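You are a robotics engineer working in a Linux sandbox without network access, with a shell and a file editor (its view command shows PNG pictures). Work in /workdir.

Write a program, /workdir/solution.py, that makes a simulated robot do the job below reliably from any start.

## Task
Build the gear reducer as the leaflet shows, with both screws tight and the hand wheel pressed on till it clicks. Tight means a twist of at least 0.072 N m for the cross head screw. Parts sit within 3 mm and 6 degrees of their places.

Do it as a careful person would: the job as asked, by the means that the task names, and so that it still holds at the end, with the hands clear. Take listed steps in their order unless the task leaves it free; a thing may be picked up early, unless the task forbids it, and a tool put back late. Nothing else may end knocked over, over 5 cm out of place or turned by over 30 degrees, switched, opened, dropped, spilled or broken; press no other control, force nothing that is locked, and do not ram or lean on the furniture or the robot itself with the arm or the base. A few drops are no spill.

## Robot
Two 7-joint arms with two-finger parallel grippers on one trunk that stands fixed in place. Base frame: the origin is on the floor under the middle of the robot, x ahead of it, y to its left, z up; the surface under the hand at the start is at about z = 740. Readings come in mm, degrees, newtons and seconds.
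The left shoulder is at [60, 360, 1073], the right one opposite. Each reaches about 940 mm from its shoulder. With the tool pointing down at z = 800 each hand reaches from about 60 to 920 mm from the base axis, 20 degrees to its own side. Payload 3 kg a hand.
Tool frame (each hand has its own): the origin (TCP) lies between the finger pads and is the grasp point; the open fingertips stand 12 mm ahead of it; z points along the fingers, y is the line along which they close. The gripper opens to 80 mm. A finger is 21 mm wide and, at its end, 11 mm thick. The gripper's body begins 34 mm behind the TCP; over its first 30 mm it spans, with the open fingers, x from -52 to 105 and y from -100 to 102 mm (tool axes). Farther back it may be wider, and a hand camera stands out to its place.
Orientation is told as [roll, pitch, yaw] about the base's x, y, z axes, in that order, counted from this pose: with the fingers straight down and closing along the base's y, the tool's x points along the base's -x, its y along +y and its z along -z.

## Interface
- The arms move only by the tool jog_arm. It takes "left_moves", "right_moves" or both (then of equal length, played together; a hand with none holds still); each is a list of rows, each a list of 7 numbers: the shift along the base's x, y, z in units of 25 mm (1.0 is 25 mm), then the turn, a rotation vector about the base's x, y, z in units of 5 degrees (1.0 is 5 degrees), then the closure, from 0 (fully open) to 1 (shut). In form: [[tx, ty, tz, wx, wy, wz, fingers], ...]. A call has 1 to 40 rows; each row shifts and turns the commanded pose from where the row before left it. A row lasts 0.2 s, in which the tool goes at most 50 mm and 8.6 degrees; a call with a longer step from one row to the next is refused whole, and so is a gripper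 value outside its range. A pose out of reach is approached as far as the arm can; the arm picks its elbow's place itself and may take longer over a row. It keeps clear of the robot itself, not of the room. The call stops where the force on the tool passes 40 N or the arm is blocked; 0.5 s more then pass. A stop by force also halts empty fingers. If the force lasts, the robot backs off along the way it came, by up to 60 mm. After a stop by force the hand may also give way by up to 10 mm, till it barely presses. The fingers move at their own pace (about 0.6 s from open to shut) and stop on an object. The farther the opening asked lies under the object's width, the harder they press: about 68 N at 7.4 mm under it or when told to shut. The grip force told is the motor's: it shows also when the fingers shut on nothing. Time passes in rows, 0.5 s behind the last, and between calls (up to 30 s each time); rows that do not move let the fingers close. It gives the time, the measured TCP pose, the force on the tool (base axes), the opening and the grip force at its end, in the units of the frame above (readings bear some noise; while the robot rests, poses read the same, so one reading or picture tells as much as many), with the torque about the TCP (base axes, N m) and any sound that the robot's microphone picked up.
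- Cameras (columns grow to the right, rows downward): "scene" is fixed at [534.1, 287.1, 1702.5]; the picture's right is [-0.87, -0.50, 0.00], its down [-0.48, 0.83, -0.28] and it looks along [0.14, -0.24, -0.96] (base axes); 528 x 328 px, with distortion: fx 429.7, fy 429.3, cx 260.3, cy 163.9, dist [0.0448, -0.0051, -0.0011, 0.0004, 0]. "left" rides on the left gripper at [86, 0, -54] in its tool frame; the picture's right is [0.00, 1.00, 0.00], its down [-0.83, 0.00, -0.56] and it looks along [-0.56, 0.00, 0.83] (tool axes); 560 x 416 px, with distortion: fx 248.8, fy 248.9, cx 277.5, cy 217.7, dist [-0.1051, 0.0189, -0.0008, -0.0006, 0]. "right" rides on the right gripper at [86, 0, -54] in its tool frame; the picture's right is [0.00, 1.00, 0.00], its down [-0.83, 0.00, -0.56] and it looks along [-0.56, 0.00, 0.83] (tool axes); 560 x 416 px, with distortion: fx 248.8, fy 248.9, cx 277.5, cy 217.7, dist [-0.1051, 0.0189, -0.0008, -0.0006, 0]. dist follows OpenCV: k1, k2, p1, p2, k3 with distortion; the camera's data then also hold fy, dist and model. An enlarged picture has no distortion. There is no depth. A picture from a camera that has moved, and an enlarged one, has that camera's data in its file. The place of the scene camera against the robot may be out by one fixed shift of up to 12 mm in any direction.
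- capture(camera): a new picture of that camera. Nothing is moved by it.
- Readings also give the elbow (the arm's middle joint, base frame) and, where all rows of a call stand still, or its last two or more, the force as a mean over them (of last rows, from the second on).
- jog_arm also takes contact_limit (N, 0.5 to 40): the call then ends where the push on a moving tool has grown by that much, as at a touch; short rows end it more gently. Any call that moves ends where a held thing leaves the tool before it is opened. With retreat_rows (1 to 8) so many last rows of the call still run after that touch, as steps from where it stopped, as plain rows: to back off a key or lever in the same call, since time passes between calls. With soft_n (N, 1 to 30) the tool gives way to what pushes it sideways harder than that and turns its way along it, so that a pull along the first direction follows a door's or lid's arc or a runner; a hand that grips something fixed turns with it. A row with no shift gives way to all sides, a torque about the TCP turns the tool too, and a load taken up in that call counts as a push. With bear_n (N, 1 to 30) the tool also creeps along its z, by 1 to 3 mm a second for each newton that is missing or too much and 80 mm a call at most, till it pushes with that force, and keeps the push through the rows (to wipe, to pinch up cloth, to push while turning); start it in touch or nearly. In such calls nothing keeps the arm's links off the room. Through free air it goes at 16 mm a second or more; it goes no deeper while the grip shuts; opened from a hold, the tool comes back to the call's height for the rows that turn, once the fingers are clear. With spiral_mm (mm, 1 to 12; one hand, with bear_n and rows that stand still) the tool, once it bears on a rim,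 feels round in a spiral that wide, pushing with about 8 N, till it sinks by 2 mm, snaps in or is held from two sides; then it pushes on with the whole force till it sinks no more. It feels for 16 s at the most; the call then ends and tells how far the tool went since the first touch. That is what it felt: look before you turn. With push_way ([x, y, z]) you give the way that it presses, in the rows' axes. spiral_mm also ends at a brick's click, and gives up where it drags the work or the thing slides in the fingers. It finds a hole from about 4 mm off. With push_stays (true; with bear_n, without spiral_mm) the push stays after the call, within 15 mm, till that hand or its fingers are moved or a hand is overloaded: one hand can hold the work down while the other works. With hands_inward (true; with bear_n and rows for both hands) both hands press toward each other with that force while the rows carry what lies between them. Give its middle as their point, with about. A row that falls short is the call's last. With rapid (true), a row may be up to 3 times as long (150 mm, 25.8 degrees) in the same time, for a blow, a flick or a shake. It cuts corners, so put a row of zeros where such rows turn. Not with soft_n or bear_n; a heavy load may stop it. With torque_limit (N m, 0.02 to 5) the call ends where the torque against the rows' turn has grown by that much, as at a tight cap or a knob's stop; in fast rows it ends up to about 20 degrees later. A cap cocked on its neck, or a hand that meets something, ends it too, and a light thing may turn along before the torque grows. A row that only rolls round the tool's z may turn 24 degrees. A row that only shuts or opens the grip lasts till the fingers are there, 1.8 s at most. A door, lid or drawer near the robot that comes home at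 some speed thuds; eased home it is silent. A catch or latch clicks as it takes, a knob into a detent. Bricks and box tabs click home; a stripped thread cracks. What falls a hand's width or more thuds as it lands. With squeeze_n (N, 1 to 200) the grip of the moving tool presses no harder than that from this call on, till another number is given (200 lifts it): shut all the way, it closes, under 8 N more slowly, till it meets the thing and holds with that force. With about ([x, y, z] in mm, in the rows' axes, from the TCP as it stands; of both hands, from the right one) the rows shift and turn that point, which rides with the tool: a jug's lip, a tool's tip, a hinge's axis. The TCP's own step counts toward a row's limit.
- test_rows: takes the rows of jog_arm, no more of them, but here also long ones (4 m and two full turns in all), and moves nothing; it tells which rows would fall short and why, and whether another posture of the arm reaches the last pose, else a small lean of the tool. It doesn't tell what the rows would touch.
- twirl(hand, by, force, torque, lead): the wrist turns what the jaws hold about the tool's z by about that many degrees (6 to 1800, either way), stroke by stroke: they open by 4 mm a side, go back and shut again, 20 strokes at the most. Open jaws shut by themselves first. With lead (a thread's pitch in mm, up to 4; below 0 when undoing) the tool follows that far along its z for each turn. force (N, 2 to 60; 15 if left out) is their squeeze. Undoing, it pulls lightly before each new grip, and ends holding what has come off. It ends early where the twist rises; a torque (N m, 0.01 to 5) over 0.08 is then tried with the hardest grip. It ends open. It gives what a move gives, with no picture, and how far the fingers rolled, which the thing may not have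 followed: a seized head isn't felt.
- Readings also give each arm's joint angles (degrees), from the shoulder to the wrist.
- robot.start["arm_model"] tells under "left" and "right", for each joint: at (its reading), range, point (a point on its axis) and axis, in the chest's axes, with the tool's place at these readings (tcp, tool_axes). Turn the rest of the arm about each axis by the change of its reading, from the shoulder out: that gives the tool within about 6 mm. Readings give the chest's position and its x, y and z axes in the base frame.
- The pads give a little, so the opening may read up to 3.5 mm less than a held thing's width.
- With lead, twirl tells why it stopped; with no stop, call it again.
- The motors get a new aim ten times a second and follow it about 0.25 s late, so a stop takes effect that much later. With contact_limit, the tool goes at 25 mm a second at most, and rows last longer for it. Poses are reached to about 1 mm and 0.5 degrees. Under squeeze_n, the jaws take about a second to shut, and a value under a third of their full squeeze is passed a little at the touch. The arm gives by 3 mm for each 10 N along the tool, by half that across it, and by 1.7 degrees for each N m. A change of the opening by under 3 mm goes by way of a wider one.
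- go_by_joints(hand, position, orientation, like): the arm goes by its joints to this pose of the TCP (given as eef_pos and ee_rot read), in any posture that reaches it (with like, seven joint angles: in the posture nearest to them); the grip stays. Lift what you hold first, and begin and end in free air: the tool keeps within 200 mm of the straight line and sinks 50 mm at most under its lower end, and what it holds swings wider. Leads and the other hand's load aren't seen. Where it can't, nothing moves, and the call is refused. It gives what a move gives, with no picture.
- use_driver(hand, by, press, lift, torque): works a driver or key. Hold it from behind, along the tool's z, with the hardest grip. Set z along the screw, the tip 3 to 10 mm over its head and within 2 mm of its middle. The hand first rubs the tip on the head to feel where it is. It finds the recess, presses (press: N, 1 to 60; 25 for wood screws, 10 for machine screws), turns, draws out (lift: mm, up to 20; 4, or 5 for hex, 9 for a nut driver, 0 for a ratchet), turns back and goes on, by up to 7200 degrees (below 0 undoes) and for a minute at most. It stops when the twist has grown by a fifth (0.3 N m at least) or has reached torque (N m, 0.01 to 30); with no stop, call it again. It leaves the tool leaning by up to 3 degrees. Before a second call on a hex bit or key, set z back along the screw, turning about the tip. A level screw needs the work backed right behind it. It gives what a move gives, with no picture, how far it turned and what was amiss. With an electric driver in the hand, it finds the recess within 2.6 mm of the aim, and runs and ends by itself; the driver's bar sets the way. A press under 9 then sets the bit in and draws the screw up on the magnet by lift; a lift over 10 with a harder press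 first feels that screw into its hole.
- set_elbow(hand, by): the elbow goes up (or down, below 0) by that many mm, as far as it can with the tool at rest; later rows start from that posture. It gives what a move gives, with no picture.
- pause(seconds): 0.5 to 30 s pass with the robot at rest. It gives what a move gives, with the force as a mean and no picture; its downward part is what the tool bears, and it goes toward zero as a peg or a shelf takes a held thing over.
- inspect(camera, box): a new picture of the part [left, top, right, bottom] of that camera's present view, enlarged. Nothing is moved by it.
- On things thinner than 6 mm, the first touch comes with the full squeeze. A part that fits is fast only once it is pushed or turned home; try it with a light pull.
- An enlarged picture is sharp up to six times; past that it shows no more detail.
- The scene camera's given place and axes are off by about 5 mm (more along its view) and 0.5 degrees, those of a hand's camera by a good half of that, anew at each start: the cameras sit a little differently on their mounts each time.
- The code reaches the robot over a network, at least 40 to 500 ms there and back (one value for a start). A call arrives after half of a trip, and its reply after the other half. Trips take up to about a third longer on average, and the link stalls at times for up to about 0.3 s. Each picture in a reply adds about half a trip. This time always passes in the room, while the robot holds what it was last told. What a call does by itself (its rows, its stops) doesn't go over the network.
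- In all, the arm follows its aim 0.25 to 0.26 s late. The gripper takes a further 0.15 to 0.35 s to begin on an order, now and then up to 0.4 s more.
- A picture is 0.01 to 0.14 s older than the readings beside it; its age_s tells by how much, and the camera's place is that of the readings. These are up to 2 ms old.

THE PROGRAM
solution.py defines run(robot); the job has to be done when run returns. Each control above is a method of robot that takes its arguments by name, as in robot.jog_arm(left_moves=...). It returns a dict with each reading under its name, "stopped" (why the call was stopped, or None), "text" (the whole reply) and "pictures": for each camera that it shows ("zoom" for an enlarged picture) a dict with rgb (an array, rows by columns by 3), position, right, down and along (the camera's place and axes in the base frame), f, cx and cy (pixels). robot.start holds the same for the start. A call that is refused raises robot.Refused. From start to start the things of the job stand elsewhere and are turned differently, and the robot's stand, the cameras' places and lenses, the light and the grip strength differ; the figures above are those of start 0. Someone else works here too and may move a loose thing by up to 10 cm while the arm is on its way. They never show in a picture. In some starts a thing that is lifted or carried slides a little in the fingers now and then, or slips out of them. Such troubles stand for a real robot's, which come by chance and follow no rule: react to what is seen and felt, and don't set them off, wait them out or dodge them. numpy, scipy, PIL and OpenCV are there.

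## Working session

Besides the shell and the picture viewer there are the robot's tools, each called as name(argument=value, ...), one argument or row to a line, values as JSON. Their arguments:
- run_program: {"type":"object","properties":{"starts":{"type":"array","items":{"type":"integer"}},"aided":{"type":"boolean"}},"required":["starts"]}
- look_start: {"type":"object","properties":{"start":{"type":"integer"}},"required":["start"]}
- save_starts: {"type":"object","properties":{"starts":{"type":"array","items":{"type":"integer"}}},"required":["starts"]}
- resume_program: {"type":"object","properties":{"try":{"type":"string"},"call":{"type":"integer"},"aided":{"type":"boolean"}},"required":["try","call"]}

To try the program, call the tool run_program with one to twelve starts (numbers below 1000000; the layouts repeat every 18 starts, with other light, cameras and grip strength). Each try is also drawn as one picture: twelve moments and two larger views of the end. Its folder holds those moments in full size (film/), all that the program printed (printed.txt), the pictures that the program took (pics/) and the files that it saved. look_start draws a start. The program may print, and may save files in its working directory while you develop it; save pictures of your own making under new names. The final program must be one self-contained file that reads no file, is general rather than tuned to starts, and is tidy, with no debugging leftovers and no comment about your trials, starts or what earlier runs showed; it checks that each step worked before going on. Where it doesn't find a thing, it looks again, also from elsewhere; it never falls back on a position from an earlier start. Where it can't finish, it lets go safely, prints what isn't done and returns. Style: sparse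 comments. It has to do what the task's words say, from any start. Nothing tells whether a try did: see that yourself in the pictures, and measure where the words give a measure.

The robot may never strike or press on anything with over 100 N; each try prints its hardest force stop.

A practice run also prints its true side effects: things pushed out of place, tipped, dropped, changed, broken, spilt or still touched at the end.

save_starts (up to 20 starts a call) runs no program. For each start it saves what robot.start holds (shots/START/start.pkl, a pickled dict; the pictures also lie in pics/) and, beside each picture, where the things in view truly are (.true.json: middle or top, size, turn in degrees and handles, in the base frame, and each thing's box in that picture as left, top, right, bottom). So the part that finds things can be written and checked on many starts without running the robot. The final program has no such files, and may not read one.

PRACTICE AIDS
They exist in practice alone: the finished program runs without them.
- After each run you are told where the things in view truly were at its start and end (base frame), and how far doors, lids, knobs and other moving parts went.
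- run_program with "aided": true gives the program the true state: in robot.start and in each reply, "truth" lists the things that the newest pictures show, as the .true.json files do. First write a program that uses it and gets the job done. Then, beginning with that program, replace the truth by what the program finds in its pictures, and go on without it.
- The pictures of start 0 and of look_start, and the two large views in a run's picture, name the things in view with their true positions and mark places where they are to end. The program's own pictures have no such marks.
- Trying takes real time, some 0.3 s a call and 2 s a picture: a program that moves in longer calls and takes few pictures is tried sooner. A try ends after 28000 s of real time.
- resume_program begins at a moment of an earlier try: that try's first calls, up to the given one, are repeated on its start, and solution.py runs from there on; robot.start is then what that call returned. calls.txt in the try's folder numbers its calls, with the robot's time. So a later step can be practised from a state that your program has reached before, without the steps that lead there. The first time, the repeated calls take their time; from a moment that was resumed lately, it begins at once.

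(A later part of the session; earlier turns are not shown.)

```bash
cd /workdir && cat src/c_arm.py src/d_cell.py
```

```text
class Trouble(Exception):
    """A step did not go as it should."""


def tool_turn(yaw, pitch=0.0, roll=0.0):
    return Rotation.from_euler("xyz", [roll, pitch, yaw], degrees=True).as_matrix() @ DOWNWARD


def tool_heading(pose):
    return np.degrees(np.arctan2(-pose[..., 1, 0] - pose[..., 0, 1], pose[..., 1, 1] - pose[..., 0, 0]))


def tool_lean(pose):
    """The rotation vector that follows a tool's heading."""
    lean = np.array([pose[1, 2], -pose[0, 2], 0])
    return unit(lean) * np.degrees(np.arctan2(norm(lean), -pose[2, 2]))


def wrist_clear(pose):
    return pose[..., 2, 3] - WRIST * pose[..., 2, 2] > TABLE + 112


class Arm:
    def __init__(self, robot, name):
        self.robot, self.name, self.side = robot, name, 1 if name == "left" else -1
        self.shoulder = np.array([60.0, 360.0 * self.side, 1073.0])
        self.reply = robot.start
        self.lens = robot.start["pictures"][name]
        self.pose, self.samples = self.measured(), 1
        self.closure = 0.0
        self.mount = MOUNT
        self.heard = ""
        self.part = self.hold = self.grip = None
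        self.tries = 0

    def reading(self, what):
        return np.array(self.reply[f"{self.name}_{what}"], float)

    def measured(self):
        roll, pitch, yaw = self.reading("ee_rot")
        return frame(self.reading("eef_pos"), tool_turn(yaw, pitch, roll))

    @property
    def opening(self):
        return float(self.reading("opening"))

    @property
    def loaded(self):
        return self.part is not None and self.opening > self.grip.width / 2

    def bearing(self, pose):
        return np.degrees(np.arctan2(pose[..., 1, 3] - self.shoulder[1], pose[..., 0, 3] - self.shoulder[0]))

    def twist(self, pose):
        """About what the last joint would read at that pose."""
        return wrap(self.side * (tool_heading(pose) - self.bearing(pose)) + 45) - 45

    def wrist(self, pose):
        """Where the forearm ends: behind the hand, and off its axis toward the shoulder."""
        axis = pose[..., :3, 2]
        behind = pose[..., :3, 3] - WRIST * axis
        return behind + 88 * unit(np.cross(np.cross(axis, self.shoulder - behind), axis))

    def spare_reach(self, pose):
        return 719 - np.linalg.norm(self.wrist(pose) - self.shoulder, axis=-1)

    def strain(self, pose, tall=None):
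        """How awkward poses are for the arm, with a tree of tall things' points to keep its forearm from;
        without end for those that it can't take."""
        spare, wound, wrist = self.spare_reach(pose), np.abs(self.twist(pose) + 47), self.wrist(pose)
        room = wrist[..., 2] - TABLE + 15
        for along in (0, 60, 120) if tall else ():
            room = np.minimum(room, tall.query(wrist + along * unit(self.shoulder - wrist), distance_upper_bound=125)[0])
        possible = (np.minimum(spare, self.spare_reach(raised(pose, 70))) > 3) & (wound < 147) & (room > 95)
        cost = np.maximum(0, 20 - spare) / 5 + np.maximum(0, wound - 100) / 30 + np.maximum(0, 120 - room) / 2
        return np.where(possible & wrist_clear(pose), cost, np.inf)

    def take_reply(self, reply, goal=None):
        """Readings are noisy, so the told pose is kept and drawn slowly toward them while they agree."""
        self.reply = reply
        self.heard += str(reply.get("heard") or "")
        measured = self.measured()
        if goal is not None and not reply["stopped"]:
            off = difference(measured, goal)
            load = norm(self.reading("force"))
            if norm(off[:3]) < 4 + 2.5 / self.samples + 0.35 * load and norm(off[3:]) < 1.5 + 0.1 * load:
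                if load < 2 and norm(difference(goal, self.pose)) > 3:
                    self.samples = min(self.samples + 1, 8)
                    goal = nudged(goal, off / self.samples)
                self.pose = goal
                return True
        self.pose, self.samples = measured, 1
        return False

    def follow(self, poses, **options):
        """Runs through the poses, one a row; tells whether the last was reached."""
        for i in range(0, len(poses), 40):
            chain = [self.pose, *poses[i:i + 40]]
            rows = [[*map(float, difference(b, a) / [25, 25, 25, 5, 5, 5]), float(self.closure)]
                    for a, b in zip(chain, chain[1:])]
            if not self.take_reply(self.robot.jog_arm(**{f"{self.name}_moves": rows}, **options), chain[-1]):
                return False
        return True

    def line(self, start, goal, pace=35.0, ease=True):
        """Poses along a straight line; the wrist turns the way that its range allows."""
        yaw_a, lean_a, lean_b = tool_heading(start), tool_lean(start), tool_lean(goal)
        swing = self.side * (self.twist(goal) - self.twist(start)) + self.bearing(goal) - self.bearing(start)
        shift = goal[:3, 3] - start[:3, 3]
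        rows = max(norm(shift) / pace, (abs(swing) + norm(lean_b - lean_a)) / min(7.5, pace / 2))
        speed = np.ones(max(1, int(np.ceil(rows))))
        if ease and rows > 0.6:
            speed = np.r_[0.4, speed, 0.4]
        return [frame(start[:3, 3] + s * shift, rot(lean_a + s * (lean_b - lean_a)) @ tool_turn(yaw_a + s * swing))
                for s in np.cumsum(speed) / speed.sum()]

    def move(self, *goals, pace=35.0, **options):
        poses = [self.pose]
        for goal in goals:
            poses += self.line(poses[-1], goal, pace, ease="contact_limit" not in options)
        return self.follow(poses[1:], **options)

    def go(self, *goals, pace=35.0):
        """A move through free air."""
        before = [self.pose, *goals][-2]
        arrived = self.move(*goals, pace=pace)
        if not (arrived or self.reply["stopped"]) and norm(difference(self.pose, goals[-1])) < 15:
            arrived = self.move(goals[-1], pace=pace)
        if self.part is not None and not self.loaded:
            raise Trouble(f"the {self.part.kind.name} slipped out of the fingers")
        if norm(self.reading("force")) > 4.5 and norm(self.rest()) > 4.5:
            self.follow(self.line(self.pose, before, 8)[:4])
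            raise Trouble(f"the {self.name} hand met something")
        if not arrived:
            raise Trouble(f"the {self.name} hand did not get where it was sent")

    def rest(self, rows=3):
        self.follow([self.pose] * rows)
        return self.reading("force")

    def touch(self, depth, force, pace):
        """Goes straight down by that much at the most; tells whether something was met."""
        goal = raised(self.pose, -depth)
        if self.move(goal, pace=pace, contact_limit=force):
            return False
        self.pose = raised(goal, self.pose[2, 3] - goal[2, 3])
        return True

    def bear(self, force, rows=8, wiggle=0.0, spiral=0):
        """Presses straight down with that force and gives way to the sides; the held part may be wiggled."""
        part = self.pose @ inv(self.hold)
        turns = wiggle * np.sin(np.arange(1, rows + 1) * 4 * np.pi / rows)
        self.follow([part @ frame(turn=turn) @ self.hold for turn in turns], bear_n=force, push_way=[0, 0, -1],
                    **{"spiral_mm": spiral} if spiral else {"soft_n": 1})
        self.take_reply(self.reply)
        if not self.loaded:
            raise Trouble(f"the {self.part.kind.name} slipped out of the fingers")
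        return self.reading("force")[2]

    def open_to(self, width):
        self.closure = float(np.clip(1 - width / 80, 0, 1))
        for _ in range(3):
            self.follow([self.pose] * 3)
            if self.opening > width - 2:
                break

    def shut(self, force):
        self.closure = 1.0
        self.follow([self.pose] * 6, squeeze_n=force)

    def swivel(self, angle, step, **options):
        """Turns the hand about the upright through its TCP."""
        turns = np.linspace(0, angle, int(abs(angle) / step) + 2)[1:]
        return self.follow([nudged(self.pose, np.array([0, 0, 0, 0, 0, turn])) for turn in turns], **options)

    def look(self, point=None, size=None, pose=None):
        """A picture of this hand's camera; enlarged so that size mm round the point fill it."""
        camera = (self.pose if pose is None else pose) @ self.mount
        if point is None:
            return View(self.robot.capture(camera=self.name)["pictures"][self.name], camera)
        lens = self.lens
        x, y, depth = carry(inv(camera), point)
        squared = (x * x + y * y) / depth ** 2
        scale = lens["f"] / depth * (1 + lens["dist"][0] * squared + lens["dist"][1] * squared ** 2)
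        full = np.array(lens["rgb"].shape[1::-1])
        half = np.clip(size * scale / full[1], 1 / 6.5, 1) * full / 2
        middle = np.clip([lens["cx"] + scale * x, lens["cy"] + scale * y], half, full - half)
        box = [int(v) for v in np.rint(np.r_[middle - half, middle + half])]
        return View(self.robot.inspect(camera=self.name, box=box)["pictures"]["zoom"], camera)

    def calibrate(self):
        """Finds how the camera sits on the hand from a picture of the fingers."""
        self.open_to(48)
        self.rest(6)
        view, edges = self.look([0, 0, -8], 75, np.eye(4)), finger_edges(48)
        guesses = [frame(self.mount[:3, 2] * depth) for depth in range(-18, 19, 3)]
        found = fit([view], edges, search(view, edges, guesses, 8, level=False)[0][1], [5, 5, 5, 0.2, 0.2, 0.2])
        note("calibrate", self.name, found.support, difference(found.pose, np.eye(4)), view=view, items=[(edges, found.pose)])
        if found.support > 0.75:
            self.mount = inv(found.pose) @ self.mount
        return found.support > 0.75


# ---------------------------------------------------------------- the work place

WORK_AREA = np.array([[540.0, -564.0], [1100.0, 660.0]])
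GRID = np.stack(np.meshgrid(*[np.arange(low, high, 4.0) for low, high in WORK_AREA.T], indexing="ij"), -1)


class Cell:
    """What is known of the table, and how the hands get about on it."""

    def __init__(self, robot):
        self.arms = [Arm(robot, "left"), Arm(robot, "right")]
        self.base, self.holder = Part(BASE), Part(HOLDER)
        bushes = [Part(BUSH, seat=Seat(x, PLATE - 9, 9)) for x in AXLES]
        shafts = [Part(kind, frame([slot, 0, 4]), self.holder, Seat(x, FLANGE_TOP - 12, 12))
                  for kind, slot, x in zip((INPUT_SHAFT, SHORT_SHAFT, SHORT_SHAFT), HOLDER_SLOTS, AXLES)]
        keyed = range(0, 360, 60)
        double = Part(DOUBLE_GEAR, seat=Seat(AXLES[1], FLANGE_TOP, 48, keyed, shafts[1]))
        spacer = Part(SPACER, seat=Seat(AXLES[2], FLANGE_TOP, 48, drop=3))
        pinion = Part(PINION, seat=Seat(AXLES[0], FLANGE_TOP, 66, keyed, shafts[0], (double, (26, 0.5), (14, 0))))
        output = Part(OUTPUT_GEAR, seat=Seat(AXLES[2], FLANGE_TOP + SPACER.height, 35, keyed, shafts[2],
                                             (double, (14, 0), (26, 0.5))))
        bridge = Part(BRIDGE, seat=Seat(0, POST_TOP, 29, [0]))
        screws = [Part(SCREW, frame([slot, 0, 9]), self.holder, Seat(x, POST_TOP - 1, 9, drop=1.5))
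                  for slot, x in zip(HOLDER_SLOTS[3:], POSTS)]
        wheel = Part(WHEEL, seat=Seat(AXLES[0], FLANGE_TOP + 52, 14))
        self.kit = [*bushes, *shafts, spacer, double, pinion, output, bridge, *screws, wheel]
        self.parts = [self.base, self.holder, *sorted(self.kit, key=lambda part: -part.kind.size)]
        self.floor_plan = np.zeros(GRID.shape[:2], int)
        self.clutter = np.zeros((0, 3))

    def every(self, kind):
        return [part for part in self.parts if part.kind is kind]

    def holding(self, part):
        return next((arm for arm in self.arms if arm.part is part), None)

    def handier(self, point):
        """The arm that reaches the point with ease; if both do, the one that is at work."""
        pose = frame(point, DOWNWARD)
        return max(self.arms, key=lambda arm: min(arm.spare_reach(pose), 60) + arm.pose[0, 3] / 100)

    def group(self, host, without=()):
        """The part with all that rides on it, as one shape."""
        riders = [(part.kind.shape, part.local) for part in self.parts if part.host is host and part not in without]
        return Group([(host.kind.shape, np.eye(4)), *riders]) if riders else host.kind.shape

    def others(self, point, radius, without=()):
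        return [part for part in self.parts if part.known and part not in without
                and norm((part.middle - point)[:2]) < radius + part.kind.size / 2]

    def cloud(self, point, radius, without=()):
        clouds = [carry(part.pose, part.kind.cloud) for part in self.others(point, radius, without)]
        cloud = np.concatenate([self.clutter, *clouds])
        return cloud[np.hypot(*(cloud - point)[:, :2].T) < radius]

    def skyline(self, more=()):
        """A tree of the points that stand high over the table."""
        cloud = np.concatenate([self.cloud(GRID[0, 0] @ np.eye(2, 3), np.inf), *more])
        return cKDTree(cloud[cloud[:, 2] > TABLE + 25][::6])

    def scene(self, arm, point, without=()):
        """What may hide things near the point from that hand's camera."""
        near = [(part.kind.shape, part.pose) for part in self.others(point, 60, without)]
        held = [(arm.part.kind.shape, arm.pose @ inv(arm.hold))] if arm.loaded else []
        return [(Hand(arm.opening), arm.pose), *held, *near]

    def park(self, arm):
        goal = frame([430, 450 * arm.side, 960], tool_turn(0))
        if norm(difference(goal, arm.pose)[:3]) > 20:
            self.fly(arm, goal)

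    def travel(self, arm, goal):
        self.park(self.arms[self.arms[0] is arm])
        self.fly(arm, goal)

    def fly(self, arm, goal):
        """Up, across at the lowest height that clears everything, and down."""
        boxes = hand_boxes(max(arm.opening, 80 * (1 - arm.closure)))
        if arm.loaded:
            load = carry(inv(arm.hold), arm.part.kind.cloud)
            boxes = np.concatenate([boxes, [[load.min(0), load.max(0)]]])
        start = arm.pose
        way = difference(goal, start)
        cloud = self.cloud(start[:3, 3] + way[:3] / 2, norm(way[:2]) / 2 + 170)
        floor = TABLE + (42 if norm(way[:2]) > 25 or norm(way[3:]) > 20 else 0)
        best = (-np.inf, [])
        for height in min(start[2, 3], goal[2, 3]) + np.arange(0, 170, 10):
            ends = [raised(pose, max(0, height - pose[2, 3])) for pose in (start, goal)]
            path = [ends[0], *arm.line(*ends, pace=12, ease=False)]
            room = min(min(clearance(pose, boxes, cloud), lowest(pose, boxes) - floor + 12) for pose in path)
            if room > best[0] + 1:
                best = (room, ends)
            if room > 12:
                break
        if best[0] < 1:
            raise Trouble(f"there is no free way for the {arm.name} hand")
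        stops = [start, *best[1], goal]
        arm.go(*[b for a, b in zip(stops, stops[1:]) if norm(difference(a, b)) > 0.01])

    @staticmethod
    def crowding(tool, opening, cloud, target):
        """How awkward a pose of the hand is for the room round it and for the camera's view of the target."""
        boxes = hand_boxes(opening)
        floor = lowest(tool, boxes)
        cloud = cloud[cloud[:, 2] > floor - 0.8]
        gap = clearance(tool, boxes, cloud) if floor > TABLE else 0
        if gap < 1.5 or any(clearance(raised(tool, lift), boxes, cloud, 1.5) < 1.5 for lift in (12, 28)):
            return np.inf
        way = carry(tool, MOUNT[:3, 3]) + 20 * UP - target
        along = (cloud - target) @ way / norm(way)
        aside = np.square(cloud[along > 14] - target).sum(1) - along[along > 14] ** 2
        return 20 / gap + (15 - np.sqrt(np.abs(aside).min(initial=225))) / 4

    def plan(self, part, rough=False, arms=None, pose=None, foresee=False):
        """A good (cost, arm, hold, grip) for taking the part to its seat, or roughly, only to set it down.
        With foresee, the gear train is counted as if it stood already."""
        kind, arms, pose = part.kind, arms or self.arms, part.pose if pose is None else pose
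        seat = raised(self.base.pose @ part.seat.local, part.seat.drop)
        train = [carry(self.base.pose @ other.seat.local, other.kind.cloud) for other in self.kit[:self.kit.index(part)]]
        here = np.concatenate([self.cloud(carry(pose, kind.middle), 200, [part]), *train * foresee])
        there = self.cloud(seat[:3, 3], 200, [part])
        grips, penalties, pitches, styles = hold_styles(kind, rough)
        spins, misfits = map(np.array, zip(*kind.spins.items()))
        tools = pose @ np.array([frame(turn=spin) for spin in spins])[:, None] @ styles
        leans = np.abs(np.degrees(np.arcsin(np.clip(tools[..., 2, :2], -1, 1))))
        costs = penalties + misfits[:, None] + part.doubt(tools) + leans[..., 1] / 2 + leans[..., 1] ** 2 / 40
        costs += np.maximum(leans[..., 0], abs(pitches) * (not rough)) / 3
        costs[lowest(tools, hand_boxes(20)) < TABLE + 0.1] = np.inf
        tall = self.skyline(train * foresee)
        costs = np.array([costs + arm.strain(tools, tall) + abs(arm.twist(tools) - arm.twist(arm.pose)) / 200
                          for arm in arms])

        @functools.cache
        def crowding_there(style, spin):
            goal = seat @ frame(turn=spin) @ styles[style]
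            return self.crowding(goal, grips[style].width + 6, there, carry(seat, kind.middle)) + part.doubt(goal)

        @functools.cache
        def arrivals(arm, style, spins):
            goals = seat @ np.array([frame(turn=spin) for spin in spins]) @ styles[style]
            ends = [strain + (strain < np.inf and crowding_there(style, spin))
                    for strain, spin in zip(arm.strain(goals, tall), spins)]
            return np.array(ends), arm.twist(goals)

        best = (np.inf, None, None, None)
        for number, turn, style in zip(*np.unravel_index(np.argsort(costs, axis=None), costs.shape)):
            cost, arm, spin, tool = costs[number, turn, style], arms[number], spins[turn], tools[turn, style]
            if cost + 2.6 >= 0.8 * best[0]:
                break
            if rough:
                cost += 1.3
            else:
                ends, twists = arrivals(arm, style, tuple(sorted((spin + turn) % 360 for turn in part.seat.turns)))
                cost += (ends + abs(twists - arm.twist(tool)) / 200).min()
            if cost + 1.3 < best[0]:
                cost += self.crowding(tool, grips[style].width + 10, here, carry(pose, grips[style].point))
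                if cost < best[0]:
                    best = (cost, arm, frame(turn=spin) @ styles[style], grips[style])
        return best

    def awkwardness(self, arm, part, hold, grip, goals):
        """What it costs the hand to bring the part, held so, to each of these poses."""
        cloud, tools = self.cloud(goals[0][:3, 3], 200, [part]), np.array(goals) @ hold
        costs = arm.strain(tools, self.skyline()) + part.doubt(tools)
        costs += abs(arm.twist(tools) - arm.twist(arm.pose)) / 200
        for i in np.flatnonzero(costs < np.inf):
            costs[i] += self.crowding(tools[i], grip.width + 6, cloud, carry(goals[i], part.kind.middle))
        return costs

    def landings(self, arm, part, hold, grip, near):
        """Some (cost, pose) for the part, held so, on free places of the table and as upright as can be."""
        kind, yaw = part.kind, yaw_of(self.base.pose)
        things = cKDTree(np.r_[self.cloud(near, 2000, [part])[:, :2], GRID[self.floor_plan <= 0]])
        base = cKDTree(carry(self.base.pose, BASE.cloud)[:, :2])

        def cramped(points):
            room = things.query(points[..., :2])[0].min(-1)
            spare = np.minimum(room, base.query(points[..., :2])[0].min(-1) - 50)
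            return np.where(room > 8, np.maximum(0, 70 - spare) ** 2 / 150, np.inf)

        points = GRID[::5, ::5].reshape(-1, 2)
        penalty = (cramped(points[:, None] + polar(np.linspace(-1, 1, 7) * kind.radius, yaw))
                   + np.abs(points[:, 0] - 660) / 14 + np.linalg.norm(points - near[:2], axis=1) / 80
                   + np.maximum(0, np.linalg.norm(points - arm.shoulder[:2], axis=1) - 720) / 5)
        spots = []
        for i in np.argsort(penalty)[:400]:
            if len(spots) < 10 and all(norm(points[i] - points[other]) > 50 for other in spots):
                spots.append(i)
        headings = np.arange(-45, 46, 15) if kind is BRIDGE else np.arange(0, 360, 15)
        releases, found = sorted(zip(*release_poses(kind, hold, grip)), key=first)[:12], []
        for i in spots:
            spot, best = frame([*points[i], TABLE], yaw), (np.inf, None)
            for cost, pose in releases:
                if cost + penalty[i] + 2 >= best[0]:
                    break
                goals = np.array([spot @ frame(turn=heading) @ pose for heading in headings])
                costs = cost + penalty[i] + self.awkwardness(arm, part, hold, grip, goals)
                costs += cramped(np.array([carry(goal, kind.cloud[::len(kind.cloud) // 40]) for goal in goals])) / 2
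                # A lying part whose top points away could not be taken from that side.
                costs += 12 * np.maximum(0, goals[:, :2, 2] @ polar(1, arm.bearing(spot)))
                costs += (kind is BRIDGE) * abs(headings) / 10
                best = min(best, (costs.min(), goals[np.argmin(costs)]), key=first)
            found += [best] * int(best[0] < np.inf)
        return sorted(found, key=first)


def lying(kind, turns):
    """The poses of a part that touches level ground at the origin when it is turned so."""
    poses = np.tile(np.eye(4), (len(turns), 1, 1))
    poses[:, :3, :3] = turns
    poses[:, :3, 3] = -np.c_[(turns @ kind.middle)[:, :2], (turns[:, 2] @ kind.cloud.T).min(1)]
    return poses


def settled(kind, pose, upright=7):
    """A part's pose without the small errors that resting on the table rules out."""
    turn = pose[:3, :3]
    if carry(pose, kind.cloud)[:, 2].min() > TABLE + 3:
        return pose
    if lean_of(pose) < upright:
        turn = rot([0, 0, yaw_of(pose)])
    elif kind is not BRIDGE:
        turn = turn @ rot([0, 0, wrap(np.degrees(np.arctan2(pose[2, 1], pose[2, 0])), 360 / len(kind.spins))])
    return shifted(lying(kind, turn[None])[0], [*carry(pose, kind.middle)[:2], TABLE])


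def release_poses(kind, hold, grip):
    """Costs and poses for letting a part, held so, go on level ground; it is to come to rest upright if it can."""
    stands, lean = 0 in kind.rests, tool_lean(hold)
    tilts = np.arange(0 if stands else -90, 181, 3)
    rests = kind.rests[np.abs(abs(tilts[:, None]) - kind.rests).argmin(1)]
    poses = lying(kind, rot(-np.outer(tilts, unit(lean) if norm(lean) > 4 else hold[:3, 1])))
    tools, fall = raised(poses @ hold, TABLE), abs(abs(tilts) - rests)
    free = (lowest(tools, hand_boxes(grip.width + 6)) > TABLE + 0.1) & wrist_clear(tools)
    free &= fall <= (24 if stands else 45)
    return (fall / 2 + (rests - kind.rests[0]) / 1.5)[free], poses[free]


@functools.cache
def hold_styles(kind, rough):
    """Ways to hold a part, but for the spin about its axis: grips, penalties, pitches and tool poses in the
    part's frame. Rough ones only serve to set it down, and are the worse the less upright they can do so."""
    bridge, stands = kind is BRIDGE, 0 in kind.rests
    rolls = [0] if not rough else range(-24, 25, 2) if bridge else range(-12, 13, 6)
    offsets = [0] if not bridge else range(-80, 81, 20) if rough else (0, 18, -18, 36, -36)
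    steepest = 176 if rough else 56 if stands else 80
    pitches = range(-40, 49, 8) if bridge else range(-steepest, steepest + 1, 8)
    found = []
    for grip in kind.grips[:1] if stands and not rough else kind.grips:
        depths = sorted({grip.ahead, *[depth for depth in (6, 7.5, 9, 10.5) if depth > grip.ahead]})
        sides = [0] if bridge else (0, 3, -3, 6, -6)
        for pitch, roll, offset, ahead, side in itertools.product(pitches, rolls, offsets, depths, sides):
            contact = ahead + grip.width / 2 * np.sin(np.radians(abs(roll)))
            if (roll and (side or contact > 12.5 or abs(pitch) > 50)) or (side and not pitch):
                continue
            penalty = abs(offset) / 8 + abs(side) / 3 + (ahead - grip.ahead) / 3 + 3 * max(0, contact - 9.8)
            penalty += 6 * (grip is not kind.grips[0])
            turn = rot([roll, 0, 0]) @ tool_turn(0, pitch)
            tool = frame(grip.point + [offset, 0, 0] - turn @ [side, 0, ahead], turn)
            if rough:
                penalty += release_poses(kind, tool, grip)[0].min(initial=np.inf) * 0.75
            if penalty < np.inf and clearance(tool, hand_boxes(grip.width + 5), kind.cloud, 0.5) == 0.5:
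                found.append((grip, penalty, pitch, tool))
    grips, *columns = zip(*found)
    return grips, *map(np.array, columns)
```

```bash
cd /workdir && sed -n 372,425p src/a_geom.py; cat src/e_find.py
```

```text
             for c, s in polar(1, np.arange(12) * 15).astype(np.float32)]
    maps = np.array([(sizes[i] - sizes[i - 6]) / (sizes[i] + sizes[i - 6] + 0.04) for i in range(12)])
    maps[:, [0, -1]] = maps[:, :, [0, -1]] = 0
    return maps


def unexplained(view, blur, explained, width):
    """The edge maps without what lies within so many pixels of the explained points."""
    free = np.ones(view.size[::-1], np.uint8)
    for pixel in np.rint(view.project(explained)).astype(int).tolist():
        cv2.circle(free, pixel, round(width), 0, -1)
    return edge_maps(view, blur) * free


def map_numbers(normals):
    return np.rint(np.arctan2(normals[:, 1], normals[:, 0]) * 12 / np.pi).astype(int) % 12


def credence(view, shape, pose, scene):
    """How well the picture bears out the shape's edges of every direction, not those of just one."""
    points, ways = outline(view, shape, pose, scene)
    if len(points) < 8:
        return 0.0
    pixels, normals = across(view, pose, points, ways)
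    offset, strength = nearest_edges(view, pixels, normals, max(2.0, 0.3 * view.scale(pose[:3, 3])))
    u, v = np.rint(pixels).astype(int).T
    met = (np.abs(offset) < max(1.0, 0.15 * view.scale(pose[:3, 3]))) & (strength > 0.025)
    met &= edge_maps(view, 1.0)[map_numbers(normals), v, u] > 0.1
    weights = (normals @ polar(1, np.arange(12) * 15).T) ** 4
    shares = met @ weights / (weights.sum(0) + 0.04 * len(outline(view, shape, pose)[0]))
    return (shares.min() + shares.mean()) / 2


def search(view, shape, poses, radius, scene=(), grain=0.5, level=True):
    """Shifts each pose by up to radius mm, level or across the view; gives (score, pose), best first."""
    scale = view.scale(poses[0][:3, 3])
    blur = max(0.8, round(grain * scale, 1))
    steps = np.linspace(-radius, radius, 2 * int(np.ceil(radius * scale / max(1.0, 0.8 * blur))) + 1)
    shifts = np.array(list(itertools.product(steps, steps))) @ (np.eye(3) if level else view.pose[:3, :3].T)[:2]
    return scan([view], [edge_maps(view, blur)], shape, poses, shifts, scene)


def scan(views, maps, shape, poses, shifts, scene=()):
    """For each pose, the shift that suits the edge maps of the views best, as (score, pose); best first."""
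    found = []
    for pose in poses:
        score = np.zeros(len(shifts))
        for view, layers in zip(views, maps):
            points, ways = outline(view, shape, pose, scene)
            if len(points) < 8:
                continue
            every = 1 + len(points) // 500
            numbers = map_numbers(across(view, pose, points[::every], ways[::every])[1])
            local = carry(inv(view.pose) @ pose, points[::every]).astype(np.float32)


# ---------------------------------------------------------------- finding things

LOOKOUTS = [(arm, frame([x, y, z], tool_turn(0, pitch))) for arm, x, y, z, pitch in (
    (1, 690, -20, 1020, 3), (1, 700, -300, 1010, 3), (0, 700, 320, 1010, 3), (0, 720, 130, 990, 10),
    (0, 620, 450, 1000, 0), (1, 600, -100, 960, 0), (0, 600, 160, 960, 0), (1, 750, -120, 980, 16))]


def silhouette(view, points, grow=0):
    mask = np.zeros(view.rgb.shape[:2], np.uint8)
    cv2.fillConvexPoly(mask, cv2.convexHull(np.rint(view.project(points)).astype(np.int32)), 1)
    return ndimage.maximum_filter(mask, 2 * grow + 1) > 0


class Overview:
    """A wide picture of the table, with each pixel's colour told against the bare table's."""

    def __init__(self, arm):
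        self.view = view = arm.look()
        pixels = view.pixels
        self.places = places = view.ground(pixels, TABLE)[..., :2]
        self.valid = ((places > WORK_AREA[0]) & (places < WORK_AREA[1])).all(-1) & view.shows(pixels)
        for box in Hand(arm.opening).boxes:
            self.valid &= ~silhouette(view, carry(arm.pose, box[CORNERS, [0, 1, 2]]), 5)
        if arm.loaded:
            self.valid &= ~silhouette(view, carry(arm.pose @ inv(arm.hold), arm.part.kind.cloud), 12)
        tone = np.log(view.tone)
        u, v = np.moveaxis(2 * pixels / view.size - 1, -1, 0)
        terms = np.stack([u ** i * v ** j for i in range(5) for j in range(5 - i)], -1)
        table = np.median(tone[self.valid], 0)
        for limit in (0.25, 0.15, 0.1, 0.07, 0.07):
            bare = self.valid & (np.abs(tone - table).max(-1) < limit)
            table = terms @ np.linalg.lstsq(terms[bare][::7], tone[bare][::7], rcond=0.02)[0]
        self.colour = (tone - table) @ np.array([[1, 1, 1], [3, -3, 0], [0, -3, 3]]).T / 3
        self.bare = (np.abs(self.colour - [-0.1, 0, 0]) < [0.2, 0.03, 0.03]).all(-1)

    def covered(self, parts, grow):
        masks = [silhouette(self.view, carry(part.pose, part.kind.cloud), grow) for part in parts if part.known]
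        return np.any([np.zeros_like(self.valid), *masks], 0)

    def like(self, kind):
        light, *tint = COLOURS[kind]
        spread = 0.025 + 0.3 * norm(tint)
        return (np.abs(self.colour - COLOURS[kind]) < [0.14 + 0.15 * abs(light) + spread, spread, spread]).all(-1)

    def blobs(self, kind, riders, taken):
        """Patches with the colours and about the size of an upright part, as (misfit, middle, heading)."""
        view, found = self.view, []
        mask = np.any([*map(self.like, {kind, *riders})], 0) & ~self.bare & self.valid & ~taken
        labels, _ = ndimage.label(ndimage.gaussian_filter(mask.astype(float), 1 + min(kind.radius, 28) / 14) > 0.4)
        large = np.flatnonzero(np.bincount(labels.ravel()) > kind.size ** 2 / 50)
        for label in np.setdiff1d(large, [0, *labels[ndimage.binary_dilation(~self.valid, iterations=2)]]):
            blob = ndimage.binary_fill_holes(labels == label)
            points = view.ground(np.argwhere(blob)[:, ::-1], TABLE + kind.seen_at)
            middle, (length, width), heading = cv2.minAreaRect(points[:, :2].astype(np.float32))
            heading += 90 * (width > length)
            model = silhouette(view, carry(frame([*middle, TABLE], heading), kind.cloud))
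            ring = ndimage.maximum_filter(blob, 15) & ~ndimage.maximum_filter(blob, 9) & ~taken
            misfit = abs(np.log(blob.sum() / max(model.sum(), 1))) + 1.5 * np.mean(~(self.bare & self.valid)[ring])
            if misfit < 1.3:
                found.append((misfit, middle, heading))
        return sorted(found)

    def suspects(self, cell, part):
        """Where a stray part may lie, as (misfit, point): patches of its colour, or that hide table that used
        to be bare. Steel shows by its glints alone."""
        kind, cells = part.kind, np.rint((self.places - WORK_AREA[0]) / 4).astype(int)
        was_bare = cell.floor_plan[tuple(np.moveaxis(np.clip(cells, 0, np.array(GRID.shape[:2]) - 1), -1, 0))] > 0
        was_bare &= ~self.covered(cell.parts, 4)
        light = self.colour[..., 0]
        glints = ndimage.gaussian_filter((light - ndimage.gaussian_filter(light, 2)) ** 2, 1.5) > 0.04 ** 2
        like = self.like(kind) & ~self.covered([other for other in cell.parts if other is not cell.base], 1)
        mask = (((like | was_bare) & ~self.bare) | (was_bare & glints)) & self.valid
        labels, count = ndimage.label(ndimage.gaussian_filter(mask.astype(float), 1.2) > 0.45)
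        found = []
        for blob in (labels == label for label in range(1, count + 1)):
            point = self.view.ground(np.argwhere(blob).mean(0)[::-1], TABLE + min(kind.radius, kind.height) / 2)
            size = blob.sum() / silhouette(self.view, kind.cloud - kind.middle + point, 1).sum()
            misfit = (abs(np.log(size)) + 1.5 * np.mean(~like[blob]) + np.mean(~was_bare[blob])
                      + norm((point - part.last_seen[:3, 3])[:2]) / 400)
            note("suspect", kind.name, misfit, size, np.mean(like[blob]), np.mean(was_bare[blob]), point) if misfit < 3.2 else 0
            found += [(misfit, point)] * int(misfit < 2.7)
        return sorted(found, key=first)[:3]


def overturned(kind):
    return frame(2 * kind.middle, rot([180, 0, 0]))


def guess_poses(kind, views, point, top, scene):
    """Rough poses for a part near the point: at rest on the table, or anyhow and no higher than on top. The
    latter are found in one view and ranged in the other. Edges of the known things of the scene don't count."""
    explained = [np.concatenate([np.zeros((0, 3)), *[carry(pose, outline(view, shape, pose, scene)[0])
                                                     for shape, pose in scene]]) for view in views]
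    scale = views[0].scale(point)
    maps = [unexplained(view, max(0.8, 0.7 * kind.grain * scale), known, scale) for view, known in zip(views, explained)]
    levels = np.arange(TABLE + 6, top + 12, 30) + min(kind.radius, kind.height) / 2
    found = [(evidence, pose, i) for i in (0, 1) for level in levels
             for evidence, pose in sweep(views[i], kind, np.array([*point[:2], level]), 38, explained[i])]
    aside = np.cross(views[1].eye - views[0].eye, UP)
    aside = np.outer(np.arange(-2, 2.1, 0.5) * kind.grain, aside / norm(aside))
    guesses = []
    for evidence, pose, i in distinct(kind, found, 100):
        ray = views[i].eye - carry(pose, kind.middle)
        shifts = (np.outer(np.arange(-21, 22, 1.5), ray / ray[2])[:, None] + aside).reshape(-1, 3)
        score, pose = scan([views[1 - i]], [maps[1 - i]], kind.sketch, [pose], shifts)[0]
        guesses.append((evidence * score, pose))
    turns = [rot([0, 0, way]) @ rot([0, tilt, 0]) for tilt in kind.rests for way in range(0, 360, 10 if tilt % 180 else 360)]
    steps = np.arange(-38, 39, kind.grain)
    resting = scan(views, maps, kind.sketch, shifted(lying(kind, np.array(turns)), [*point[:2], TABLE]),
                   np.array(list(itertools.product(steps, steps, [0]))))
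    return [pose for _, pose in distinct(kind, resting, 4) + distinct(kind, guesses, 12)]


def distinct(kind, entries, most):
    """The best of the (score, pose, ...) entries, without those whose pose is like a better one's."""
    marks, kept = np.full((1, 3, 3), np.inf), []
    for entry in sorted(entries, key=first, reverse=True):
        mark = carry(entry[1], kind.middle + [[0, 0, 0], [0, 0, 15], [15 * (kind is BRIDGE), 0, 0]])
        if len(kept) < most and np.abs(mark - marks).max((1, 2)).min() > 4:
            marks = np.r_[marks, [mark]]
            kept.append(entry)
    return kept


def variants(kind, pose):
    """Guesses round a pose that is nearly right."""
    swings = [swung(pose, kind.middle, [*polar(16, way), 0]) for way in range(0, 360, 60)]
    return [pose, raised(pose, -5), raised(pose, 5), *swings, pose @ overturned(kind)]


def make_out(kind, views, guesses, scene):
    """The likeliest poses that grow from the guesses, as (credence, pose)."""
    def refined(pose):
        pose = fit(views, kind.sketch, pose, [4, 4, 4, 12, 12, 12], scene, 2 * kind.grain, kind.middle).pose
        pose = search(views[0], kind.shape, [pose @ frame(turn=turn) for turn in kind.turns], 1.5)[0][1]
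        pose = fit(views, kind.shape, pose, [4, 4, 4, 10, 10, 10], scene, 2.0, kind.middle).pose
        # The views don't quite agree, so each of them has its own say as well.
        fits = [fit([view], kind.shape, pose, [3, 3, 3, 2, 2, 2], scene, 1.5, kind.middle) for view in views]
        beliefs = [credence(view, kind.shape, found.pose, scene) for view, found in zip(views, fits)]
        belief, count = (min(beliefs) + np.mean(beliefs)) / 2, sum(found.count for found in fits)
        step = sum(difference(found.pose @ frame(kind.middle), pose @ frame(kind.middle)) for found in fits) / 4
        pose = nudged(pose @ frame(kind.middle), step) @ frame(-kind.middle)
        bulk = carry(pose, kind.bulk)
        buried = np.mean((bulk[:, 2] < TABLE - 3) | (bool(scene) and Group(scene).contains(bulk)))
        twin = any(shape is kind.shape and norm(difference(pose, other)[:3]) < 7 for shape, other in scene)
        merit = belief * count ** 0.2 * (1 - buried) * (1 + 0.1 * pose[2, 2] * (kind is SHORT_SHAFT))
        return merit, pose, belief * (buried < 0.4 and not twin)

    entries = [entry for entry in map(refined, guesses) if entry[2] > 0.28]
    if entries and kind is SHORT_SHAFT:
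        entries.append(refined(max(entries, key=first)[1] @ overturned(kind)))
    note("made out", kind.name, [(round(float(m), 2), round(float(b), 2), round(lean_of(p))) for m, p, b in distinct(kind, entries, 4)])
    return [(belief, pose @ overturned(kind) if kind is SPACER and pose[:3, 2] @ [-0.3, 0, 1] < 0 else pose)
            for _, pose, belief in distinct(kind, entries, 3)]


class Eyes:
    """Finds the parts and measures how they stand."""

    def __init__(self, cell):
        self.cell = cell

    def overview(self, arm, pose, astray=None):
        """Looks over the table from that pose, and takes stock of what stands upright on it."""
        cell = self.cell
        for other in cell.arms:
            if other.pose[2, 3] < 900:
                other.go(raised(other.pose, 915 - other.pose[2, 3]), pace=20)
        if arm.part is None:
            arm.closure = 0.0
        cell.travel(arm, pose)
        over = Overview(arm)
        for part in cell.parts:
            if part.known and part.host is None and part.kind in COLOURS:
                shown = over.covered([part], 0) & over.valid
                if shown.sum() > 40 and over.bare[shown].mean() > 0.6:
                    part.forget()
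            if part.local is None and part is not astray and not cell.holding(part):
                riders = [other.kind for other in cell.parts if other.host is part and part is cell.base]
                for _, middle, heading in over.blobs(part.kind, riders, over.covered(cell.parts, 3))[:3]:
                    if self.identify(arm, part, middle, heading):
                        break
            if part.kind is BRIDGE and part.known and part.last_seen is None and not cell.every(REST):
                cell.parts += [Part(REST, raised(part.pose, -14))] * int(part.pose[2, 3] > TABLE + 7)
        self.chart(over)
        return over

    def survey(self, needed, least=1):
        """Looks from one place after another till the needed parts are found."""
        for count, (index, pose) in enumerate(LOOKOUTS, 1):
            arm = self.cell.arms[index]
            self.overview(arm, pose)
            for part in needed:
                if part.local is None and part.last_seen is not None and part.seat is None:
                    self.identify(arm, part, part.last_seen[:2, 3], yaw_of(part.last_seen))
            if count >= least and all(part.known for part in needed):
                return

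    def find(self, part):
        """Makes sure that the base and the part are known."""
        cell = self.cell
        for thing in (cell.base, part.host, part):
            if thing is not None and not thing.known and not cell.holding(thing):
                if thing.seat is None or thing.last_seen is None:
                    self.survey([thing])
                if not thing.known and (thing.seat is None or not self.seek(thing)):
                    raise Trouble(f"the {thing.kind.name} is nowhere to be seen")

    def seek(self, part):
        """Looks for a part that may lie anyhow: where it was lost, on the base, and then all over the table."""
        cell, tried = self.cell, []
        if part.last_seen is None:
            part.last_seen = cell.base.pose
        last = part.last_seen[:3, 3]
        above = frame([np.clip(last[0] - 20, 520, 710), np.clip(last[1], -450, 520), 960], tool_turn(0))
        lookouts = [(int(last[1] < 0), above), *sorted(LOOKOUTS, key=lambda entry: norm(entry[1][:3, 3] - last))]
        for count, (index, pose) in enumerate(lookouts):
            leads = [(1.6, last), *self.overview(cell.arms[index], pose, part).suspects(cell, part)]
            host = {1: cell.base, 3: cell.holder}.get(count)
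            if host and host.known:
                places = carry(host.pose, np.outer([-81, -27, 27, 81], [1, 0, 0]))
                leads += [(2 + norm(place - last) / 200, place) for place in places]
            for _, point in sorted(leads, key=first):
                if all(norm((point - other)[:2]) > 20 for other in tried):
                    tried.append(point)
                    if self.examine(part, point):
                        return True
        return False

    def two_views(self, point, size, height, spread):
        """Enlarged pictures of the point from two sides, from that height or as little higher as there is room."""
        cell, views = self.cell, []
        arm, cloud = cell.handier(point), cell.cloud(point, 250)
        arm.closure = 0.0
        lifts, backs = np.mgrid[height:935:15, 0:200:20].reshape(2, -1)
        for side in (-spread, spread):
            poses = np.array([frame([*point[:2], z], arm.bearing(frame(point))) @ frame([x, side, 0], DOWNWARD)
                              for z, x in zip(lifts, 45 - np.clip(size / 2 - 45, 0, 100) - backs)])
            costs = arm.strain(poses) + lifts / 20 + backs / 60
            free = (poses[i] for i in np.argsort(costs) if costs[i] < np.inf
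                    and clearance(poses[i], hand_boxes(80), cloud) > 14)
            pose = next(free, None)
            if pose is None:
                return []
            cell.travel(arm, pose)
            views.append(arm.look(point, size))
        return views

    def examine(self, part, point):
        """Looks for a part that lies anyhow near the point, and in doubt again closely; tells whether it is there."""
        cell, kind = self.cell, part.kind
        point = np.array([*point[:2], TABLE + 15])
        views = self.two_views(point, kind.size + 85, 920, 60)
        if not views:
            return False
        scene = [(other.kind.shape, other.pose) for other in cell.others(point, 60 + kind.size / 2, [part])]
        top = cell.cloud(point, 30 + kind.size / 4)[:, 2].max(initial=TABLE)
        seat = cell.base.pose @ part.seat.local
        hunches = [raised(seat, height) for height in np.arange(-3, part.seat.entry, 1.5)
                   if norm((seat[:3, 3] - point)[:2]) < 40]
        guesses = [search(view, kind.sketch, hunches, 2, scene)[0][1] for view in views if hunches]
        candidates = make_out(kind, views, guesses + guess_poses(kind, views, point, top, scene), scene)
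        keep_examine(cell, kind, views, point, top, candidates[:1], scene, hunches)
        for belief, pose in candidates:
            if belief < 0.6 or kind is SCREW:
                middle = carry(pose, kind.middle)
                views = self.two_views(middle, kind.size + 20, middle[2] + kind.size / 2 + 30, 35)
                belief, pose = [*make_out(kind, views, variants(kind, pose) if views else [], scene), (0, None)][0]
                keep_examine(cell, kind, views, middle, top, [(belief, pose)] * int(belief > 0), scene, None)
            if belief > 0.44:
                part.pose = settled(kind, pose)
                return True
        return False

    def identify(self, arm, part, middle, heading):
        """Tells by an enlarged picture whether the part stands at that place."""
        kind = part.kind
        turns = heading + np.add.outer([0, 180], [-4, -2, 0, 2, 4]).ravel() if kind.period == 360 else kind.turns
        levels = (0, 14) if kind is BRIDGE else [0]
        poses = [frame([*middle, TABLE + level], turn) for level in levels for turn in turns]
        centre = carry(poses[0], kind.middle)
        view = arm.look(centre, kind.size + 30)
        shape, scene = self.cell.group(part), self.cell.scene(arm, centre, [part])
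        score, pose = search(view, shape, poses, 6 + kind.size / 10, scene, grain=1.0)[0]
        found = fit([view], shape, pose, [5, 5, 1, 0.2, 0.2, 4], scene, 2.5, kind.middle)
        note("identify", kind.name, score, found.support, found.pose[:3, 3], yaw_of(found.pose), view=view, items=[(shape, found.pose)], scene=scene)
        if found.support > 0.5 and score > 0.2:
            part.pose = frame([*found.pose[:2, 3], pose[2, 3]], yaw_of(found.pose))
        return part.known

    def chart(self, over):
        """Whatever else hides the table is an obstacle; a wide one, like the leaflet, only slopes in front."""
        cell, view = self.cell, over.view
        pixels = view.project(np.dstack([GRID, np.full(GRID.shape[:2], TABLE)]))
        islands, _ = ndimage.label(ndimage.binary_opening(over.bare & over.valid, iterations=2))
        table = (np.bincount(islands.ravel()) > 2500)[islands] & (islands > 0)
        other = ndimage.binary_opening(~table & ~over.covered(cell.parts, 6), iterations=2)
        bare, other = (view.shows(pixels) & (view.sample(pixels, (mask & over.valid).astype(np.float32)) > 0.9)
                       for mask in (~other, other))
        cell.floor_plan[other & (cell.floor_plan == 0)] = -1
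        cell.floor_plan[bare] = 1
        nearest = ndimage.distance_transform_edt(cell.floor_plan == 0, return_distances=False, return_indices=True)
        blocked = cell.floor_plan[tuple(nearest)] < 0
        labels, _ = ndimage.label(blocked)
        wide = (np.bincount(labels.ravel()) > 1500)[labels]
        depth = np.where(wide, *(ndimage.distance_transform_edt(blocked, (4, aside)) for aside in (24, 4)))
        edge = blocked & (depth < 130)
        cell.clutter = np.c_[GRID[edge], TABLE + 2 + 1.8 * depth[edge]]

    def locate(self, arm, part):
        """Looks closely at a part that lies about where it is believed to, and corrects its pose."""
        kind, cell = part.kind, self.cell
        view = arm.look(part.middle, min(kind.size, 150) + 14)
        scene = cell.scene(arm, part.middle, [part])
        pose = search(view, kind.shape, [part.pose @ frame(turn=turn) for turn in kind.turns], 10, scene)[0][1]
        tilt = 0.2 if lean_of(pose) < 2 else 2
        found = fit([view], kind.shape, pose, [5, 5, 0.3, tilt, tilt, 4], scene, 1.5, kind.middle)
        if kind in GEARS and found.support > 0.3 and tilt < 1:
            found = self.clock(view, kind, found.pose, scene)
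        if kind is SCREW and found.support < 0.65:
            leaning = [swung(part.pose, kind.middle, [*polar(lean, way), 0])
                       for lean in (9, 18) for way in range(0, 360, 30)]
            pose = search(view, kind.shape, leaning, 10, scene)[0][1]
            other = fit([view], kind.shape, pose, [5, 5, 0.3, 5, 5, 4], scene, 1.5, kind.middle)
            found = other if other.support > found.support + 0.1 else found
        note("locate", kind.name, found.support, difference(found.pose, part.pose), view=view, items=[(kind.shape, found.pose)], scene=scene)
        if found.support < 0.5:
            part.misses += 1
            (cell.holder if part.host is cell.holder and part.misses == 1 else part).forget()
            raise Trouble(f"the {kind.name} is not where it was")
        # The part's height is better known than the hand's.
        high = carry(found.pose, kind.middle)[2] - part.middle[2]
        arm.pose, part.pose = raised(arm.pose, -high), settled(kind, raised(found.pose, -high))

    @staticmethod
    def clock(view, kind, pose, scene):
        """A gear's teeth fit in many turns; its hexagonal socket tells which is the true one."""
        top = frame(kind.height * UP)
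        socket = search(view, SOCKET, [pose @ top @ frame(turn=turn) for turn in range(0, 60, 2)], 1, grain=0.2)[0][1]
        socket = fit([view], SOCKET, socket, [1, 1, 0.2, 0.2, 0.2, 4], (), 0.7).pose
        pose = pose @ frame(turn=yaw_of(inv(pose) @ socket))
        fits = [fit([view], kind.shape, pose @ frame(turn=turn), [5, 5, 0.3, 0.2, 0.2, 4], scene, 1.5, kind.middle)
                for turn in (0, 60, 120)]
        return max(fits, key=lambda found: found.support - abs(wrap(yaw_of(inv(pose) @ found.pose), 60)) / 30)

    def in_hand(self, arm, least=0.5):
        """Looks how the part sits in the fingers; tells whether it was made out that clearly."""
        kind, pose, pivot = arm.part.kind, inv(arm.hold), arm.grip.point
        view = arm.look(carry(pose, kind.middle), min(kind.size, 110) + 8, np.eye(4))
        near = self.cell.others(arm.pose[:3, 3], 40)
        scene = [(Hand(arm.opening), np.eye(4)), *[(part.kind.shape, inv(arm.pose) @ part.pose) for part in near]]

        def fitted(start, expect):
            return fit([view], kind.shape, start, [1.5, 0.5, 1.5, 3, 4, 3], scene, 1.5, pivot, expect)

        turned = [pose @ frame(turn=turn) for turn in (range(-6, 7, 2) if kind in GEARS else [0])]
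        guess = search(view, kind.shape, turned, 6, scene, level=False)[0][1]
        found = max((fitted(start, pose) for start in (pose, guess)), key=lambda found: found.support)
        if found.support < 0.7:
            swings = [raised(swung(pose, pivot, [0, turn, 0]), slide) for turn in range(-40, 41, 4) for slide in (0, 5)]
            guesses = [guess for _, guess in search(view, kind.shape, swings, 7, scene, level=False)[:3]]
            guesses += [shifted(pose, slide * view.pose[:3, 1]) for slide in (-6, -4, -2, 2, 4, 6)]
            fits = [fitted(guess, guess) for guess in guesses]
            found = max([found, *fits], key=lambda other: other.support + 0.1 * (other is found))
        note("in hand", kind.name, found.support, difference(found.pose @ frame(arm.grip.point), pose @ frame(arm.grip.point)), view=view, items=[(kind.shape, found.pose)], scene=scene)
        if found.support >= least:
            arm.hold = inv(found.pose)
        return found.support >= least

    def sight(self, arm, spot, without=(), size=100):
        """Measures the base near a spot of its own frame; gives the picture and the base's pose in it."""
        cell, base = self.cell, self.cell.base
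        view = arm.look(carry(base.pose, spot), size)
        shape = cell.group(base, without)
        scene = cell.scene(arm, carry(base.pose, spot), [base, *[part for part in cell.parts
                                                                 if part.host is base and part not in without]])
        pose = search(view, shape, [raised(base.pose, height) for height in (0, -3, 3)], 7, scene)[0][1]
        found = fit([view], shape, pose, [3, 3, 1, 0.3, 0.3, 1], scene, 1.5, expect=base.pose)
        note("base", found.support, difference(found.pose, base.pose), view=view, items=[(shape, found.pose)], scene=scene)
        if found.support < 0.45:
            base.forget()
            raise Trouble("the base is not where it was")
        level = frame(turn=yaw_of(found.pose))
        base.pose = shifted(level, carry(found.pose, spot) - carry(level, spot))
        return view, found.pose

    def gauge(self, arm, part, turns):
        """Measures how a built-in part is turned; it may be off by any of the turns."""
        kind = part.kind
        view = arm.look(part.middle, kind.size + 6)
        scene = self.cell.scene(arm, part.middle, [part])
        pose = search(view, kind.shape, [part.pose @ frame(turn=turn) for turn in turns], 2.5, scene, 0.4)[0][1]
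        found = fit([view], kind.shape, pose, [2, 2, 1, 0.5, 0.5, 4], scene, 1.0, kind.middle)
        note("gauge", kind.name, found.support, difference(found.pose, part.pose), yaw_of(found.pose), view=view, items=[(kind.shape, found.pose)], scene=scene)
        if found.support > 0.4:
            part.local = part.local @ frame(turn=difference(found.pose, part.pose)[5])

    def lift_of(self, arm, part, most):
        """How far a built-in part stands over its seat; None if it isn't there."""
        kind = part.kind
        view, base = self.sight(arm, carry(part.local, kind.middle), [part])
        seat, scene = base @ part.local, self.cell.scene(arm, part.middle, [part])
        pose = search(view, kind.shape, [raised(seat, h) for h in np.arange(0, most, 1.5)], 0.5, scene)[0][1]
        lift = pose[2, 3] - seat[2, 3]
        found = fit([view], kind.shape, pose, [0.15, 0.15, 3, 0.5, 0.5, 3], scene, 1.0, expect=raised(seat, lift))
        note("lift", kind.name, found.support, lift, difference(found.pose, seat), view=view, items=[(kind.shape, found.pose)], scene=scene)
        return found.pose[2, 3] - seat[2, 3] if found.support > 0.35 else None
```

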